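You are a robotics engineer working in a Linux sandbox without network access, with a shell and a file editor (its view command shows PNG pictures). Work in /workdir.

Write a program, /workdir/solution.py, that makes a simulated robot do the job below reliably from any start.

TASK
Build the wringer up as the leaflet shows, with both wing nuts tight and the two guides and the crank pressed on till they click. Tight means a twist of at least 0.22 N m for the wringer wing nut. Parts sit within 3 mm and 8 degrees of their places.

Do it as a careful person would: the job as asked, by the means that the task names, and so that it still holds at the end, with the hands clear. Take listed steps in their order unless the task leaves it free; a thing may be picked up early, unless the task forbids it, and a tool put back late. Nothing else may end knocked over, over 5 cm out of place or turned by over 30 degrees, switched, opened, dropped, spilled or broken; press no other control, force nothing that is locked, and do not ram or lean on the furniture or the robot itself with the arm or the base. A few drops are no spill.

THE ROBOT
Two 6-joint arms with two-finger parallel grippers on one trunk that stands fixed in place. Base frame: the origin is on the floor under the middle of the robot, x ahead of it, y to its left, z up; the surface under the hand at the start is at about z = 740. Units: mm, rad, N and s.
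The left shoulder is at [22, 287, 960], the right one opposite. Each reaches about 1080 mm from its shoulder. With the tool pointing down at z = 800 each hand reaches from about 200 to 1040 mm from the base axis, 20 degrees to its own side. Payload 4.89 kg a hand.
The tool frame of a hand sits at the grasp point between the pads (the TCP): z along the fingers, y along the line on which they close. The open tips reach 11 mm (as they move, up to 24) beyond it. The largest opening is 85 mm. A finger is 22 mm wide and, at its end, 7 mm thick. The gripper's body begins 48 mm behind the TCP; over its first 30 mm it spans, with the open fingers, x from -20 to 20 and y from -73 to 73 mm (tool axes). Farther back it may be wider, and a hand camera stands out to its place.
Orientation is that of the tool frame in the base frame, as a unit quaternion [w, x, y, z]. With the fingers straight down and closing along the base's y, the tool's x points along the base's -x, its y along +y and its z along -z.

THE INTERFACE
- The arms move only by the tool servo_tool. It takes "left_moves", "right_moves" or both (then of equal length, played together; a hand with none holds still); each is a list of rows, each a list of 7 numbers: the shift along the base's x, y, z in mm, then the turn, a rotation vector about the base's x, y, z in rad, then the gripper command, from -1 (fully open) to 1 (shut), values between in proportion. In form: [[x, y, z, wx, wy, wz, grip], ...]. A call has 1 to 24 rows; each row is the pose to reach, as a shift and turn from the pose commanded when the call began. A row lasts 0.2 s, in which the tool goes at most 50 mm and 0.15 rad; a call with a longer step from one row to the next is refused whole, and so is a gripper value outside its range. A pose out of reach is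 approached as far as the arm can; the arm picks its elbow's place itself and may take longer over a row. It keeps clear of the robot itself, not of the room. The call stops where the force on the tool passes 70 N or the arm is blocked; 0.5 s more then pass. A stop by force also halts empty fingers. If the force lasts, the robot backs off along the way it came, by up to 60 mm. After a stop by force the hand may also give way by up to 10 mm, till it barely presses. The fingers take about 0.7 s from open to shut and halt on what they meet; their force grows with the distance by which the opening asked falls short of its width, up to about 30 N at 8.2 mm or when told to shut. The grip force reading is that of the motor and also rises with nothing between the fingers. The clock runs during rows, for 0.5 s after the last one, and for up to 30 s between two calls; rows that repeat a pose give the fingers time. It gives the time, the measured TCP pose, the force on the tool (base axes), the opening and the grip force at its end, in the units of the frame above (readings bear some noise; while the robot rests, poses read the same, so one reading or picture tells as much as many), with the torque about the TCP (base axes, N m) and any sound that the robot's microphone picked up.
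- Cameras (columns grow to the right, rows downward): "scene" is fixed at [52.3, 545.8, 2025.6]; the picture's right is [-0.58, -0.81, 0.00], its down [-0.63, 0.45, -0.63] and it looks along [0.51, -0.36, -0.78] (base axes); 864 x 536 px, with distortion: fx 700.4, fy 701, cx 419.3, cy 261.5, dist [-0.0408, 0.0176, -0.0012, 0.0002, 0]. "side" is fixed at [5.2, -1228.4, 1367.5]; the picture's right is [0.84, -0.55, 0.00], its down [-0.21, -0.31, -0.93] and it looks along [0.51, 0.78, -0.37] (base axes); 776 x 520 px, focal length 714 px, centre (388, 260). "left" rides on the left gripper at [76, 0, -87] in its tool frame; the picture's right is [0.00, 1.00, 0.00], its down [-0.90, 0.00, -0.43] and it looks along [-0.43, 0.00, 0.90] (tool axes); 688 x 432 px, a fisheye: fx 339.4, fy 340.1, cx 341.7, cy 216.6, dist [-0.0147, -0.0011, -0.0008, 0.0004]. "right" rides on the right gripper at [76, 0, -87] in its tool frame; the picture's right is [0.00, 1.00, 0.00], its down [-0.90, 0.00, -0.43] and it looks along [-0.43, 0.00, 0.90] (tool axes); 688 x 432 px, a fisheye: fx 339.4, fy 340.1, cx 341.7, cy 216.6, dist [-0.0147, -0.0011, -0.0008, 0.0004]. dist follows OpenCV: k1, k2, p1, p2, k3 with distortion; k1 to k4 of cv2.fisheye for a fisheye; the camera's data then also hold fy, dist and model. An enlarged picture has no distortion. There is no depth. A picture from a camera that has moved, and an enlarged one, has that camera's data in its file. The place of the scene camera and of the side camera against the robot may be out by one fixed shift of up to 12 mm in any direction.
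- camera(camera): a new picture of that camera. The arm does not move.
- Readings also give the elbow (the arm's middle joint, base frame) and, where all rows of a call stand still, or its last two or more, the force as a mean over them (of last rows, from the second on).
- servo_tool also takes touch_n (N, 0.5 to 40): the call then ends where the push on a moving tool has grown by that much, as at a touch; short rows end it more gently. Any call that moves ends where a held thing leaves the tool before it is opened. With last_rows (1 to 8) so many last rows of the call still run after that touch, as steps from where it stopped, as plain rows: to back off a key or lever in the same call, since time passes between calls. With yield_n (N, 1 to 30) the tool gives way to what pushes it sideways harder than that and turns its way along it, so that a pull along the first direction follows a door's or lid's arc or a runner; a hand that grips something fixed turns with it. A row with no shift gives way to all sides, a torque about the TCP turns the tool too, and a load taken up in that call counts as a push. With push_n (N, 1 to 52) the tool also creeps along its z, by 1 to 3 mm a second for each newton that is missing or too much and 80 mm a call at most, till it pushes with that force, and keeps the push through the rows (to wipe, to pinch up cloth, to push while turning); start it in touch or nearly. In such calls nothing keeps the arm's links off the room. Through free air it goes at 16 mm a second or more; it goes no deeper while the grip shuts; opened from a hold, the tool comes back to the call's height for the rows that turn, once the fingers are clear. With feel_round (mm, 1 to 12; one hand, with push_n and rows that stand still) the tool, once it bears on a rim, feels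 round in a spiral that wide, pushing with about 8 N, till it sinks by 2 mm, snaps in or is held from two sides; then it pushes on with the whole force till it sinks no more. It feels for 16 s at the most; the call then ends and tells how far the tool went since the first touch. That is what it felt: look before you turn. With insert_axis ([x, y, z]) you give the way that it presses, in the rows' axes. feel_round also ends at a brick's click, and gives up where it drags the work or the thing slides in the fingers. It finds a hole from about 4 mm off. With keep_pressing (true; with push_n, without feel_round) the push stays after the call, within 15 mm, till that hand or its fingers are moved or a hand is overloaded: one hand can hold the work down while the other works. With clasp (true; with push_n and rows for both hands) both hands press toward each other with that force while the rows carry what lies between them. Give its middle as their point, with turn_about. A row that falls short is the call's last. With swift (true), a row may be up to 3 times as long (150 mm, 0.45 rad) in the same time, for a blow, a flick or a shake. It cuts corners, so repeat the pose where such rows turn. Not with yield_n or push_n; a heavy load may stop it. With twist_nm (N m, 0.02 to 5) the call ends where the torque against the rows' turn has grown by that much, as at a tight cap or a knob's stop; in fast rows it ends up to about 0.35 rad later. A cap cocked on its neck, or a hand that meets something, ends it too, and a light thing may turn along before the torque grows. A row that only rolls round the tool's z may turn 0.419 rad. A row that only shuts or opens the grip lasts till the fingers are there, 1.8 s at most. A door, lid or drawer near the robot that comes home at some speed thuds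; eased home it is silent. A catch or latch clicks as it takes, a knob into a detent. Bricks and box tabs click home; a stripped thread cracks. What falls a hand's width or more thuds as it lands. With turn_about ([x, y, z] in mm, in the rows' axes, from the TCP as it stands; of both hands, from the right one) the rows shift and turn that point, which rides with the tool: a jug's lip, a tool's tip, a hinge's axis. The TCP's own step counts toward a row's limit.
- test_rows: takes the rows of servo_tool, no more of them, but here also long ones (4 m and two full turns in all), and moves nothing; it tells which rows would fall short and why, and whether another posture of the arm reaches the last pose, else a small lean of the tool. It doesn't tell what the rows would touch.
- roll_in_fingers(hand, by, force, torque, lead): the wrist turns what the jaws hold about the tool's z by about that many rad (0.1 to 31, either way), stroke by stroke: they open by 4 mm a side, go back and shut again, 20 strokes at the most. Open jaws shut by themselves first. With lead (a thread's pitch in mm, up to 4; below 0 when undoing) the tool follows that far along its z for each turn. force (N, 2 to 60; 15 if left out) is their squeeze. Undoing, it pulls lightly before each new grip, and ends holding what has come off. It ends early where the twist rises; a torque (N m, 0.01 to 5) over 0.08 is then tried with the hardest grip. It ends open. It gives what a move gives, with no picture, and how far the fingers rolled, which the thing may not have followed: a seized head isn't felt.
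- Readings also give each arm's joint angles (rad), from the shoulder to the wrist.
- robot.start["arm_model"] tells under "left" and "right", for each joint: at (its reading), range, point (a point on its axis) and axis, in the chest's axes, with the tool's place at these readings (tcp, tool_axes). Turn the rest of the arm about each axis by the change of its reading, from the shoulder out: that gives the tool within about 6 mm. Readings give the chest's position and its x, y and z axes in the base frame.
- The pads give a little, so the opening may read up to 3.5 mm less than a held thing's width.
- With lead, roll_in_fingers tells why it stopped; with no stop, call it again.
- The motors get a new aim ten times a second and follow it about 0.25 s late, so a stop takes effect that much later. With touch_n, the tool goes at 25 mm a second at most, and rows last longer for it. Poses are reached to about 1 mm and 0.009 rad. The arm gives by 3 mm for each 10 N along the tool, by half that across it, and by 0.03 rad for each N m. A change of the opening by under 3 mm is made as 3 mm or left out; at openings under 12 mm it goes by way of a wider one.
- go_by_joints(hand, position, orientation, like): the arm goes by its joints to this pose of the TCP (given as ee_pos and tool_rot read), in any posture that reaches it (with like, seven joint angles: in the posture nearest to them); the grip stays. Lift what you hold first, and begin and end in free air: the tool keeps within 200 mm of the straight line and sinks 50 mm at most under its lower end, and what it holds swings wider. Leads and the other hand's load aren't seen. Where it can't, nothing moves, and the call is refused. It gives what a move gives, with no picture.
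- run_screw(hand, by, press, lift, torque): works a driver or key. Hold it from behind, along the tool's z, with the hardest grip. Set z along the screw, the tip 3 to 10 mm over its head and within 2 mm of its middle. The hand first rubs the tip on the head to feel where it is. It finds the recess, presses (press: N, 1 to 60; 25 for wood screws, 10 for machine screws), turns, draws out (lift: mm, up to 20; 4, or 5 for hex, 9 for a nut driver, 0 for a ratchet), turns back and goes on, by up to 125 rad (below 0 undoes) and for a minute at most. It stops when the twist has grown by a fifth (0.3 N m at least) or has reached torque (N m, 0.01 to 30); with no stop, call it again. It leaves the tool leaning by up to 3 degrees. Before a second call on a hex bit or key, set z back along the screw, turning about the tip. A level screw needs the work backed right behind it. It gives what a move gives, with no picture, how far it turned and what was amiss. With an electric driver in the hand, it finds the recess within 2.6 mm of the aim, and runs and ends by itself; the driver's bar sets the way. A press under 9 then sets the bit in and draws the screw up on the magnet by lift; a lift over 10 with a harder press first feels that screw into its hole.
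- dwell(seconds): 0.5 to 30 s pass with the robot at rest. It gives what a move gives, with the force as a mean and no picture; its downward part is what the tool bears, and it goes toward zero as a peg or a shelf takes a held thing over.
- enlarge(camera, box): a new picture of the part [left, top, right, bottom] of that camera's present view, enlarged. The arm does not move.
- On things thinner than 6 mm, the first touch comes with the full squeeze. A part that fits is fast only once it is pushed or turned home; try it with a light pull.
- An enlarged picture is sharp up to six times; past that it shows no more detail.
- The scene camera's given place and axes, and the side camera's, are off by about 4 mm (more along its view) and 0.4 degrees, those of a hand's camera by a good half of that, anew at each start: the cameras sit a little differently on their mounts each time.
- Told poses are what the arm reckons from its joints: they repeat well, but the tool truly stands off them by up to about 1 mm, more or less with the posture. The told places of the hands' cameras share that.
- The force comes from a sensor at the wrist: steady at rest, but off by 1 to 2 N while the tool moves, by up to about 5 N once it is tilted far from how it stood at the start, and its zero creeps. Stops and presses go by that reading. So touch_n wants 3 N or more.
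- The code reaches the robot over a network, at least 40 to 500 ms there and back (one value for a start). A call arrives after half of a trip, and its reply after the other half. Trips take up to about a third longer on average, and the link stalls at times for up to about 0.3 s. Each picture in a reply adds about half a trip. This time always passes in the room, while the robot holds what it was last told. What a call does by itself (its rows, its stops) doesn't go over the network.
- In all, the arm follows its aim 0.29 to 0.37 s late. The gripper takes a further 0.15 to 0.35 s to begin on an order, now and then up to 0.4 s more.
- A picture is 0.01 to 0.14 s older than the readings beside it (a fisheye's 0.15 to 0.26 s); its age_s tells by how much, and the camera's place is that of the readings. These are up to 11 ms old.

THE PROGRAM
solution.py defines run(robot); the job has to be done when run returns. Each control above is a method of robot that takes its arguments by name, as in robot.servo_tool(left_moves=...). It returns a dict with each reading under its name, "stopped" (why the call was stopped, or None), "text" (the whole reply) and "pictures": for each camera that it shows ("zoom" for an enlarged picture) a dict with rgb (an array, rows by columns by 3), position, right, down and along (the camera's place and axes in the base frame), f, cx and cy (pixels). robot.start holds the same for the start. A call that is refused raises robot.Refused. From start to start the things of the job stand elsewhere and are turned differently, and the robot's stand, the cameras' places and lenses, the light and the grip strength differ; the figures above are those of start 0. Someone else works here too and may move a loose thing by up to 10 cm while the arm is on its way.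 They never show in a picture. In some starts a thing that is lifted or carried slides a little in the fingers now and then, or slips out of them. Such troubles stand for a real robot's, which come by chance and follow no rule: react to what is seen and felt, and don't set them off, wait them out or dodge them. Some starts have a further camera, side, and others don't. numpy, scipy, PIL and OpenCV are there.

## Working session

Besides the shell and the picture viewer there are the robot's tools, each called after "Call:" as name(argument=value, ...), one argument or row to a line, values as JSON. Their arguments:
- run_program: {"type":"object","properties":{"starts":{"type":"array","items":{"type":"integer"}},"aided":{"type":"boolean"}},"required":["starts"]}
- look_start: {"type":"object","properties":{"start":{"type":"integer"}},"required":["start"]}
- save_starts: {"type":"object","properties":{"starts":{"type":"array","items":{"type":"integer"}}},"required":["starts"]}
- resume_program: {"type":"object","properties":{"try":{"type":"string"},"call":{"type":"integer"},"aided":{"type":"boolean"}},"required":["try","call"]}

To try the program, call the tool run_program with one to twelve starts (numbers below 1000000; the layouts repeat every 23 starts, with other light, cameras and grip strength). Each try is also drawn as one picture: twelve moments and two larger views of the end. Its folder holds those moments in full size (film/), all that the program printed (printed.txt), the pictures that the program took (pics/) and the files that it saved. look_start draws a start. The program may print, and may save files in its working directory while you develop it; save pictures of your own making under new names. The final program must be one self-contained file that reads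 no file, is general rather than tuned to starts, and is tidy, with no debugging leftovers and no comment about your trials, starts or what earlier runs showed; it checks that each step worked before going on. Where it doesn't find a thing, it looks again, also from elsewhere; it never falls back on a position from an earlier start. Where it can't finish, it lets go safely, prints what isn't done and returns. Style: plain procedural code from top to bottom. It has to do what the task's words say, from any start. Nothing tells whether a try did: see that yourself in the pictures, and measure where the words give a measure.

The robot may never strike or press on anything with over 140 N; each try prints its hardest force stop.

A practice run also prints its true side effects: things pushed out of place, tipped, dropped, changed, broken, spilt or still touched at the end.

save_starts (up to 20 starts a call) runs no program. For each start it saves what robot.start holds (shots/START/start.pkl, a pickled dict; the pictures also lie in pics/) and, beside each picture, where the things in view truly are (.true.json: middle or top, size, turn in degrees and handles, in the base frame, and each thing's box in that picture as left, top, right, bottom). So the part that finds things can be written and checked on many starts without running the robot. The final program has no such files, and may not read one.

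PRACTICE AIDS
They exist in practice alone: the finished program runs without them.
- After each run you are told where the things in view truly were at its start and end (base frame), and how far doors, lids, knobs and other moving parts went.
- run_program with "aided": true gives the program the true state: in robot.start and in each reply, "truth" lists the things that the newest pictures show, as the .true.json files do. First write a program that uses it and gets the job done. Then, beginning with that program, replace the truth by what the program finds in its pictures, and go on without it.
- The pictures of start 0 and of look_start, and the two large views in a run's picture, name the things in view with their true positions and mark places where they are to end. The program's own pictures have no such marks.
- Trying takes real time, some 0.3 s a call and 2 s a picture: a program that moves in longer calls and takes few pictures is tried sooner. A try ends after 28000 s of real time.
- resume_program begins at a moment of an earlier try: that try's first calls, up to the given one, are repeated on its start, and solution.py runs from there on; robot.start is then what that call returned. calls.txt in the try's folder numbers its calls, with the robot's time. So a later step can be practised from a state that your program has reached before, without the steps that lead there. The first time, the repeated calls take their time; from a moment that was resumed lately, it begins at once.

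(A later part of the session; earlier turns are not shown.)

```bash
cd /workdir; ls; ls dev dev/src; wc dev/src/*
```

```text
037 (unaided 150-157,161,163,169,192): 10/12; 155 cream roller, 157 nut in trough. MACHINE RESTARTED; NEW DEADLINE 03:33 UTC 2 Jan
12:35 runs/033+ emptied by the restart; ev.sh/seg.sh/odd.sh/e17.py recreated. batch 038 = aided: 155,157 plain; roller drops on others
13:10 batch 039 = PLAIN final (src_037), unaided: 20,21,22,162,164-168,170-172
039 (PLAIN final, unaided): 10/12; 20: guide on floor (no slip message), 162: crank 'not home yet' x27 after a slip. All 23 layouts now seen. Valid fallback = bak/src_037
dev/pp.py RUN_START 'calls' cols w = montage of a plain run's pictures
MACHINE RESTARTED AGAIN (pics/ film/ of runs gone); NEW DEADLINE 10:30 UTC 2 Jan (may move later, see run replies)
039_20: slipped nut landed where a lying guide was; guide then on the floor. 039_162: crank slipped before its seat, stayed STANDING ON ITS HANDLE (unknown rest); in_seat false positive; press met nothing 27x
PLAN 15:00: (1) risk-aware carrying route (not over frame / lying guides / near edge); (2) generic any-pose recognition + rescue; (3) press that meets nothing = part absent
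src: lane()/carrying_line()/fall_harm() added to 05_moves (FRAME_HARM const temporary); DRAW=1 python3 dry.py N draws carry paths to pics/m1.png
p13.py map: behind the built frame (|y-fy|<130, x>890) ~40% unreachable, front all reachable -> lanes in front. e18.py (needs ONLY, DROP_P, DROP_MAX) = own drops anywhere on a carry; log lines DROP / AFTER. e17 obsolete
15:40 batch 040 = aided own drops (e18 p=.6 max 2) on 200..211
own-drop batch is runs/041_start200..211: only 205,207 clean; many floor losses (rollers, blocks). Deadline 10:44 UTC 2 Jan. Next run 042
bak
dev
mont.py
pics
runs
shots
solution.py
start0
dev:
_p.py
c1.py
c2.py
c3.py
c4.py
c5.py
cal.pkl
cal2.pkl
col.pkl
d2.py
dims.py
drops.py
dry.py
e1.py
e10.py
e11.py
e12.py
e13.py
e14.py
e15.py
e16.py
e17.py
e18.py
e2.py
e3.py
e4.py
e5.py
e6.py
e7.py
e8.py
e9.py
ed.py
ev.sh
f1.py
f2.py
f3.py
f4.py
fitdims.py
geo.py
harness.py
k1.py
lay.py
lay2.py
lg.sh
lib0.py
mk.py
mk.sh
mkstate.py
odd.sh
p1.py
p10.py
p11.py
p12.py
p13.py
p2.py
p3.py
p4.py
p5.py
p6.py
p7.py
p8.py
p9.py
pp.py
seg.sh
slides.py
src
t1.py
t10.py
t11.py
t12.py
t13.py
t14.py
t15.py
t16.py
t17.py
t18.py
t19.py
t2.py
t20.py
t21.py
t3.py
t4.py
t5.py
t6.py
t7.py
t8.py
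t9.py
tl.py
tri.py
tries.py

dev/src:
01_head.py
02_shapes.py
03_reach.py
04_vision.py
05_moves.py
06_survey.py
07_plan.py
08_handle.py
09_fit.py
10_run.py
    73    304   2019 dev/src/01_head.py
   185   1296   9485 dev/src/02_shapes.py
   139   1046   7075 dev/src/03_reach.py
   344   2231  16925 dev/src/04_vision.py
   161   1002   7594 dev/src/05_moves.py
   238   1454  11419 dev/src/06_survey.py
   439   3423  24328 dev/src/07_plan.py
   156    917   7325 dev/src/08_handle.py
   186   1131   8508 dev/src/09_fit.py
   154    677   5898 dev/src/10_run.py
  2075  13481 100576 total
```

```bash
cd /workdir; ls bak bak/src_037; cat dev/mk.sh; cat dev/src/01_head.py dev/src/02_shapes.py dev/src/03_reach.py
```

```text
bak:
src_037

bak/src_037:
01_head.py
02_shapes.py
03_reach.py
04_vision.py
05_moves.py
06_survey.py
07_plan.py
08_handle.py
09_fit.py
10_run.py
#!/bin/bash
cd /workdir/dev; cat src/*.py "$@" > ../solution.py
"""Builds the hand wringer in the order of its leaflet.

The hand cameras find every part by matching its shape to the pictures. A part is picked up,
put down and taken anew until it lies well in a hand that reaches its place, and is then
fitted by sight and by touch. Lengths are in mm; a pose is a 4 x 4 matrix.
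"""
import re
from functools import lru_cache
from itertools import product, takewhile
from types import SimpleNamespace as Record

import cv2
import numpy as np
from numpy.linalg import inv, norm
from scipy.ndimage import maximum_filter1d
from scipy.spatial import ConvexHull
from scipy.spatial.transform import Rotation


# ---------------------------------------------------------------- poses

def pose(axes, origin=(0, 0, 0)):
    T = np.eye(4)
    T[:3, :3], T[:3, 3] = axes, origin
    return T


def shift(x=0, y=0, z=0):
    return pose(np.eye(3), (x, y, z))


def turn(axis, degrees):
    i, j = {"x": (1, 2), "y": (2, 0), "z": (0, 1)}[axis]
    T = np.eye(4)
    T[i, i] = T[j, j] = np.cos(np.radians(degrees))
    T[j, i] = np.sin(np.radians(degrees))
    T[i, j] = -T[j, i]
    return T


def motion(v):
    """The pose for a shift v[:3] and a rotation vector v[3:]."""
    return pose(cv2.Rodrigues(np.array(v[3:6], float))[0], v[:3])


def nudged(T, v):
    """T shifted, and turned about its own origin, along the outer axes."""
    return pose(motion(v)[:3, :3] @ T[:3, :3], T[:3, 3] + v[:3])


def between(A, B):
    """The nudge that takes A to B."""
    return np.r_[B[:3, 3] - A[:3, 3], Rotation.from_matrix(B[:3, :3] @ A[:3, :3].T).as_rotvec()]


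def remoteness(A, B):
    """How far two poses are apart, for points some 100 mm from their origins."""
    return norm(between(A, B) * (1, 1, 1, 100, 100, 100))


def apply(T, points):
    return np.asarray(points, float) @ T[:3, :3].T + T[:3, 3]


def across(v, axis):
    """The part of a vector that lies across the axis."""
    return v - axis * (v @ axis)


def unit(v):
    return v / (norm(v, axis=-1, keepdims=True) + 1e-12)


# ---------------------------------------------------------------- shapes

TABLE, GREEN, WOOD, BROWN, BLACK, BRASS, STEEL, RED, CREAM, SHINY = range(10)
SIDES = (1, -1)

# The frame's axes: origin on the table between the uprights, x away from the feed board,
# y along the rollers and away from the crank.
BASE_TOP, SLOT_FLOOR, POST_TOP, STUD_TOP = 12, 81, 203.5, 225.5
UPRIGHT_Y, STUD_X = 119, 23
PIN_X, PIN_Y, PIN_FOOT, PIN_TOP = -56, 85, 98.7, 123
AXLE_Z, AXLE_END = 95, 160


def box(x0, x1, y0, y1, z0, z1, bevel=0):
    lo, hi = np.minimum([x0, y0, z0], [x1, y1, z1]), np.maximum([x0, y0, z0], [x1, y1, z1])
    signs = np.array(list(product(SIDES, repeat=3)))
    return np.vstack([(lo + hi) / 2 + signs * ((hi - lo) / 2 - bevel * (1 - e)) for e in np.eye(3)])


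def lathe(profile, x=0, y=0):
    """A round body along z, from pairs of radius and height."""
    a = np.arange(28) * 2 * np.pi / 28
    return np.vstack([np.c_[x + r * np.cos(a), y + r * np.sin(a), z + 0 * a] for r, z in profile])


def shape(*bodies):
    """A shape of convex bodies (colour, corners), with points strewn along their edges and within them.

    Shiny bodies mirror what is round them, so they aren't looked for in pictures.
    """
    corners = np.vstack([points for _, points in bodies])
    lo, hi = corners.min(0), corners.max(0)
    spacing = np.clip(norm(hi - lo) / 70, 1, 3)
    planes, hulls, rows = [], [], []
    for k, (colour, points) in enumerate(bodies):
        hull = ConvexHull(points)
        planes.append(np.unique(hull.equations.round(5), axis=0))
        hulls.append(points[hull.vertices])
        for i, neighbours in enumerate(hull.neighbors):
            for j in neighbours[neighbours > i]:
                n1, n2 = hull.equations[[i, j], :3]
                if n1 @ n2 < 0.99999:
                    a, b = points[np.intersect1d(hull.simplices[i], hull.simplices[j])]
                    count = max(1, int(norm(b - a) / spacing))
                    rows += [np.r_[a + (b - a) * (m + 0.5) / count, unit(b - a), n1, n2, colour, k]
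                             for m in range(count)]
    rows = np.array(rows)
    for k, p in enumerate(planes):
        rows = rows[(rows[:, 13] == k) | ((rows[:, :3] @ p[:, :3].T + p[:, 3]).max(1) > 0.05)]
    grid = lo + (hi - lo) * np.array(list(product(np.linspace(0.05, 0.95, 10), repeat=3)))
    within = [((grid @ p[:, :3].T + p[:, 3]).max(1) < -0.5) & (colour != SHINY) for p, (colour, _) in zip(planes, bodies)]
    sparse = rows[np.unique(rows[:, :3] // (3 * spacing), axis=0, return_index=True)[1], :3]
    return Record(planes=planes, hulls=hulls, colours=[colour for colour, _ in bodies],
                  bounds=[(hull.min(0), hull.max(0)) for hull in hulls], balls=np.c_[sparse, np.zeros(len(sparse))],
                  corners=np.vstack(hulls), extent=(lo, hi), middle=(lo + hi) / 2, radius=norm(hi - lo) / 2,
                  points=rows[:, :3], along=rows[:, 3:6], face1=rows[:, 6:9], face2=rows[:, 9:12],
                  colour=rows[:, 12].astype(int), inner=[grid[mask] for mask in within])


def frame_shape():
    bodies = [(GREEN, box(-74.8, 59.4, -144.5, 144.5, 0, BASE_TOP, 2.55))]
    for s in SIDES:
        y0, y1 = s * UPRIGHT_Y - 10.9, s * UPRIGHT_Y + 10.9
        foot = np.vstack([box(-47.7, 47.7, y0, y1, 11, 11), box(-31, 31, y0, y1, SLOT_FLOOR, SLOT_FLOOR)])
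        bodies += [(GREEN, box(k * 15.15, k * 30.85, y0, y1, SLOT_FLOOR - 1, POST_TOP, 0.5)) for k in SIDES]
        bodies += [
            (GREEN, foot),
            (GREEN, lathe([(8, BASE_TOP), (8, PIN_FOOT)], PIN_X, s * PIN_Y)),
            (STEEL, lathe([(4, PIN_FOOT), (4, PIN_TOP - 1), (3, PIN_TOP)], PIN_X, s * PIN_Y)),
            (STEEL, lathe([(3, POST_TOP), (3, STUD_TOP - 1), (2, STUD_TOP)], -s * STUD_X, s * UPRIGHT_Y))]
    return shape(*bodies)


def flanges(colour, height):
    return [(colour, box(k * 11.8, k * 15.68, s * 14.2, s * 21.33, 0, height)) for k in SIDES for s in SIDES]


def roller_shape(colour, end):
    return shape((colour, lathe([(19, -102), (20, -101), (20, 101), (19, 102)])),
                 (STEEL, lathe([(5, -133), (6, -132), (6, -102)])),
                 (STEEL, lathe([(6, 102), (6, end - 1), (5, end)])))


def wing(side):
    outline = [(7, 2.5), (11.6, 3.6), (16.8, 10.4), (16.8, 15.4), (13.8, 18.8), (10.6, 17.8), (6.5, 9.7)]
    return BRASS, np.array([[side * x, y, z] for x, z in outline for y in (-1.6, 1.6)])


def trough_corners(*heights):
    outline = [(89.8, 22.2), (89.1, 24.7), (87.3, 26.5), (84.8, 27.2)]
    return np.array([[k * x, s * y, z] for x, y in outline for k in SIDES for s in SIDES for z in heights])


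SHAPES = {
    "frame": frame_shape(),
    "trough": shape((SHINY, trough_corners(0, 21.8)), (STEEL, trough_corners(22, 23.8))),
    "axle block": shape((BROWN, box(-15.68, 15.68, -14.2, 14.2, 0, 7)), *flanges(BROWN, 57),
                        *[(BROWN, box(-15.68, 15.68, s * 7, s * 14.2, 7, 57)) for s in SIDES]),
    "cream roller": roller_shape(CREAM, AXLE_END),
    "red roller": roller_shape(RED, 133),
    "pressure block": shape((WOOD, box(-15.68, 15.68, -14.2, 14.2, 0, 29.4)), *flanges(WOOD, 29.4),
                            (SHINY, lathe([(5, 29.4), (5, 39), (3.5, 41.1)]))),
    "spring": shape((BLACK, lathe([(8.45, 0.6), (9.45, 1.8), (9.45, 30.5), (8.45, 31.7)]))),
    "yoke": shape((GREEN, box(-107.2, 107.2, -14.4, 14.4, 0, 12, 0.5)),
                  *[(GREEN, box(s * 107.2, s * 130.9, -33.9, 33.9, 0, 12, 0.5)) for s in SIDES]),
    "wing nut": shape((BRASS, lathe([(7.8, 0), (7.3, 9.5)])), wing(1), wing(-1)),
    "wings": shape((BRASS, lathe([(11.6, 3.6), (16.8, 10.4), (16.8, 15.4), (13.8, 18.8)]))),
    "feed board": shape((WOOD, box(-103, 103, -21, 21, 0, 12, 0.5))),
    "guide": shape((BLACK, lathe([(10.8, 0), (10.8, 13.1), (8.25, 20)])),
                   (BLACK, lathe([(8.25, 20), (8.05, 25)])),
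                   (BLACK, lathe([(8.05, 25), (9.45, 30), (9.75, 31.8), (8.5, 32.8)]))),
    "crank": shape((GREEN, lathe([(11.85, 0), (11.85, 24), (10.4, 26)])),
                   (GREEN, box(0, 72.2, -6.85, 6.85, 17.45, 24.8)),
                   (BROWN, lathe([(5.5, 24.8), (8.8, 32), (12.2, 68.2), (8.4, 78.9), (6.4, 79.9)], 64.9))),
    "leaflet": shape((STEEL, apply(turn("y", 30), box(0, 3, -211, 211, 0, 301)))),
    "rack": shape((WOOD, box(-61, 61, -139, 139, 0, 4)),
                  *[(WOOD, box(x - 6.6, x + 6.6, s * 107, s * 122, 4, 36)) for x in (-50.4, -23.6, 23.6, 50.4) for s in SIDES]),
    "pad": shape((BLACK, np.array([[s * x, y, z] for s in SIDES for y in (0.05, 6.7) for x, z in
                                   [(11, -38), (11, -5.3), (10.65, -3.5), (9.6, -1.95), (8.1, -0.9), (6.25, -0.55)]]))),
    "finger": shape((BLACK, np.vstack([box(-7.5, 7.5, 7, 11.5, -30, -4), box(-9, 9, 7, 15, -50, -38)])),
                    (BLACK, np.vstack([box(-20, 20, 1, 32, -55, -40), box(-20, 20, -12, 40, -75, -75)]))),
    "palm": shape((BLACK, box(-22, 22, -40, 40, -90, -54))),
}


def thing(kind, T, views=()):
    """A thing at a pose. One that leans or lies on another keeps the pictures that show it so."""
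    return Record(kind=kind, pose=T, views=list(views), sure=True, fitted=False, judged=False, needs_room=False)


def middle(item):
    return apply(item.pose, SHAPES[item.kind].middle)


def small(item):
    return SHAPES[item.kind].radius < 45


def apart(kind, A, B):
    """How far the corners of a part at A lie from those at B, at the most."""
    return norm(apply(A, SHAPES[kind].corners) - apply(B, SHAPES[kind].corners), axis=1).max()


def tip(opening):
    """How far the finger tips reach beyond the TCP."""
    return np.sqrt(57.5 ** 2 - (opening / 2 - 5.7) ** 2) - 33


def finger_poses(opening):
    return [turn("z", a) @ shift(0, opening / 2, tip(opening)) for a in (0, 180)]


def rests(kind, *ways):
    """The ways in which a thing lies on the table: (pose, yaws that look different, how unlikely)."""
    form, found = SHAPES[kind], []
    for T, span, doubt in ways:
        x, y, _ = apply(T, form.middle)
        T = shift(-x, -y, T[2, 3] - apply(T, form.corners)[:, 2].min()) @ T
        found.append((T, np.arange(-span / 2, span / 2, 4 if form.radius > 80 else 10), doubt))
    return found


UPRIGHT, ON_SIDE, HANDLE_UP = np.eye(4), turn("x", 90), turn("y", 16.1)
RESTS = {kind: rests(kind, *ways) for kind, ways in {
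    "frame": [(UPRIGHT, 96, 0)],
    "leaflet": [(UPRIGHT, 96, 0)],
    "trough": [(UPRIGHT, 180, 0)],
    "axle block": [(UPRIGHT, 180, 0), (ON_SIDE, 360, 0.05), (turn("y", 90), 360, 0.05), (turn("x", 180), 180, 0.08)],
    "cream roller": [(ON_SIDE, 360, 0.01), (shift(z=6) @ ON_SIDE, 360, 0)],
    "red roller": [(ON_SIDE, 180, 0.01), (shift(z=6) @ ON_SIDE, 180, 0)],
    "pressure block": [(UPRIGHT, 180, 0), (ON_SIDE, 360, 0.05), (turn("y", 90), 360, 0.05),
                       (turn("x", 146.7), 360, 0.08), (turn("y", 136), 360, 0.08)],
    "spring": [(UPRIGHT, 1, 0), (ON_SIDE, 180, 0.05)],
    "yoke": [(UPRIGHT, 180, 0)],
    "wing nut": [(UPRIGHT, 180, 0), (ON_SIDE, 360, 0.03), *[(ON_SIDE @ turn("z", s * 19), 360, 0.06) for s in SIDES],
                 (turn("x", 121), 360, 0.06)],
    "feed board": [(UPRIGHT, 180, 0)],
    "guide": [(UPRIGHT, 1, 0), (turn("x", 93.5), 360, 0), (turn("x", 180), 1, 0.05)],
    "crank": [(turn("y", 1.7) @ turn("x", s * 85.7), 360, 0) for s in SIDES] + [(HANDLE_UP, 360, 0.01)],
}.items()}
ON_TABLE, LEANING = (8, 8, 0.02, 0.0003, 0.0003, 0.2), (8, 8, 3, 0.2, 0.2, 0.2)

world = Record()


# ---------------------------------------------------------------- reach and room

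DOWN = turn("y", 180)
UPPER_ARM, FOREARM, WRIST_ASIDE, WRIST_AHEAD, TOOL_LENGTH = 425, 392, 134, 100, 242
STRETCH, FOREARM_RADIUS, WRIST_RADIUS = 813, 64, 42
OVER_ALL = 270


def posture(arm, T):
    """Heading, the wrist's distance and height, and the tool's pitch, sway and roll, for one pose or many."""
    x, y, z, p = np.moveaxis(T[..., :3, :], (-1, -2), (0, 1))
    wx, wy, wz = ((p - TOOL_LENGTH * z).T - arm.base).T
    heading = np.arctan2(wy, wx) + arm.side * np.arcsin(WRIST_ASIDE / np.hypot(wx, wy).clip(WRIST_ASIDE))
    c, s = np.cos(heading), np.sin(heading)
    pitch = np.arctan2(c * z[0] + s * z[1], -z[2])
    sway = np.arcsin((c * z[1] - s * z[0]).clip(-1, 1))
    roll = np.arctan2(s * x[0] - c * x[1], c * y[1] - s * y[0])
    out, up = c * wx + s * wy - WRIST_AHEAD * np.cos(pitch), wz - WRIST_AHEAD * np.sin(pitch)
    return np.stack([np.degrees(heading), out, up, *np.degrees([pitch, sway, roll])], axis=-1)


def tool_at(arm, q):
    heading, out, up, pitch, sway, roll = q
    return (shift(*arm.base) @ turn("z", heading) @ shift(out, -arm.side * WRIST_ASIDE, up) @ turn("y", -pitch)
            @ shift(WRIST_AHEAD) @ turn("x", sway) @ shift(z=-TOOL_LENGTH) @ turn("z", roll) @ DOWN)


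def strain(arm, T):
    """How awkward tool poses are for the arm; infinite where it can't take them."""
    _, out, up, pitch, sway, roll = np.moveaxis(posture(arm, T), -1, 0)
    spare = STRETCH - np.hypot(out, up)
    possible = (spare > -0.01) & (out > 220) & (abs(pitch - 8) < 62) & (abs(sway) < 56) & (abs(roll) < 168)
    cost = (1 - spare / 15).clip(0) + ((abs(roll) - 150) / 20).clip(0) + (sway / 90) ** 2 + (roll / 400) ** 2
    return np.where(possible, cost, np.inf)


def rod(a, b, radius):
    """A row of balls (x, y, z, radius) from a to b."""
    a, b = np.array([(*a, radius), (*b, radius)])
    count = int(norm(b - a) / min(max(0.8 * radius, 4), 20)) + 1
    return a + (b - a) * np.arange(count + 1)[:, None] / count


@lru_cache(maxsize=None)
def hand_balls(opening):
    w, end = opening / 2, tip(opening)
    swing = np.radians(33) - np.arcsin((w - 5.7) / 57.5)
    inner, outer = (w + 7.5, end - 44.5), (w + 25.5, end - 51)
    knuckle = (30.6 + 31.7 * np.cos(swing), -83.6 + 31.7 * np.sin(swing))
    links = [((10.5,), (w + 0.5, end - 0.5), (w + 7, end - 0.5), 0.5),
             ((2.4, 7.3), (w + 3.75, end - 3.75), (w + 3.75, end - 36), 3.75),
             ((3,), (w + 5.5, end - 12), (w + 9, end - 36), 5),
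             ((7.5,), inner, outer, 6.5), ((4.5, 13.5), inner, (13.2, -77.5), 6.5),
             ((7,), outer, knuckle, 7), ((6,), knuckle, (30.6, -83.6), 8),
             ((3, 8.5), (1, -50.5), (40, -50.5), 2.5), ((5,), (2, -58), (36, -58), 6),
             ((9,), (4, -73), (26, -77), 10), ((16,), (6, -94), (22, -94), 16)]
    quarter = np.vstack([rod((x, *a), (x, *b), radius) for xs, a, b, radius in links for x in xs])
    return np.vstack([quarter * (i, j, 1, 1) for i in SIDES for j in SIDES] + [
        rod((0, 0, -118), (0, 0, -TOOL_LENGTH - 32), 42), rod((78, 0, -102), (78, 0, -112), 20),
        rod((40, 0, -120), (70, 0, -120), 15)] + [rod((x, -20, z), (x, 20, z), 7) for x in (-37, -48) for z in (-85, -98, -111)])


def placed_balls(T, balls):
    return np.hstack([apply(T, balls[:, :3]), balls[:, 3:]])


def arm_balls(arm, T, opening, load=None):
    """Balls that fill the forearm, the wrist, the hand and its load."""
    heading, out, up, pitch, _, _ = posture(arm, T)
    span = np.hypot(out, up)
    rise = np.arctan2(up, out) + np.arccos(min(1, (span ** 2 + UPPER_ARM ** 2 - FOREARM ** 2) / (2 * span * UPPER_ARM)))
    bend = np.array([out, -arm.side * WRIST_ASIDE, up])
    ahead = turn("y", -pitch)[:3, 0]
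    elbow = (UPPER_ARM * np.cos(rise), -5 * arm.side, UPPER_ARM * np.sin(rise))
    links = np.vstack([rod(elbow, (out + 8, -5 * arm.side, up), FOREARM_RADIUS), rod((out, 0, up), bend, WRIST_RADIUS),
                       rod(bend - 25 * ahead, bend + WRIST_AHEAD * ahead, WRIST_RADIUS)])
    balls = [placed_balls(shift(*arm.base) @ turn("z", heading), links), placed_balls(T, hand_balls(round(opening)))]
    return np.vstack(balls + ([placed_balls(T @ load.grip, SHAPES[load.kind].balls)] if load else []))


def box_distance(points, lo, hi):
    distance = np.sqrt(((points - points.clip(lo[:, None], hi[:, None])) ** 2).sum(0))
    return np.where(distance > 0, distance, -np.inf)


def gaps(balls, things, enough=30):
    """The room between each ball and the nearest of the things."""
    room = np.full(len(balls), float(enough))
    low, high = (balls[:, :3] - balls[:, 3:]).min(0), (balls[:, :3] + balls[:, 3:]).max(0)
    for item in things:
        form, centre = SHAPES[item.kind], middle(item)
        if norm(centre - centre.clip(low, high)) > form.radius + enough:
            continue
        points = item.pose[:3, :3].T @ (balls[:, :3] - item.pose[:3, 3]).T
        near = np.flatnonzero(box_distance(points, *form.extent) - balls[:, 3] < room)
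        points, radii = points[:, near], balls[near, 3]
        for planes, bounds in zip(form.planes, form.bounds) if len(near) else ():
            rough = box_distance(points, *bounds) - radii
            i = np.flatnonzero(rough < room[near])
            if len(i):
                exact = (planes[:, :3] @ points[:, i] + planes[:, 3:]).max(0) - radii[i]
                room[near[i]] = np.minimum(room[near[i]], np.maximum(rough[i], exact))
    return room


def gap(item, things, enough=30):
    """The room between a thing and the nearest of these things."""
    pairs = [(item, things)] + [(other, [item]) for other in things]
    return min(gaps(placed_balls(one.pose, SHAPES[one.kind].balls), rest, enough).min() for one, rest in pairs)


def raised(arm, T, level, load=None):
    """T lifted till hand and load are that high over the table, and drawn in as far as reach and wall ask."""
    balls = arm_balls(arm, T, 20, load)
    q = posture(arm, T)
    q[2] += max(0, world.table_z + level - (balls[:, 2] - balls[:, 3]).min())
    q[1] -= max(0, (balls[:, 0] + balls[:, 3]).max() - world.table[1, 0])
    q[1] = min(q[1], np.sqrt(STRETCH ** 2 - q[2] ** 2))
    return tool_at(arm, q)


def way_up(arm, T, level, load=None):
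    """Poses from T up to that level."""
    q, top = posture(arm, T), posture(arm, raised(arm, T, level, load))
    way = [np.r_[q[0], min(q[1], np.sqrt(STRETCH ** 2 - up ** 2)), up, q[3:]] for up in np.arange(q[2] + 20, top[2] - 5, 20)]
    return [T] + [tool_at(arm, step) for step in way + [top]]


def way_off(arm, T, level, load=None):
    """The way up from a part. Where the hand leans sideways, it begins along the fingers."""
    slant = across(np.array([0, 0, 1]), T[:3, 1])
    slant = slant[:2] / slant[2] if slant[2] > 0.45 else np.zeros(2)
    return [shift(*slant * min(40, S[2, 3] - T[2, 3])) @ S for S in way_up(arm, T, level, load)]


def room_along(arm, way, opening, things, load=None):
    return gaps(np.vstack([arm_balls(arm, T, opening, load) for T in way]), things).min()
```

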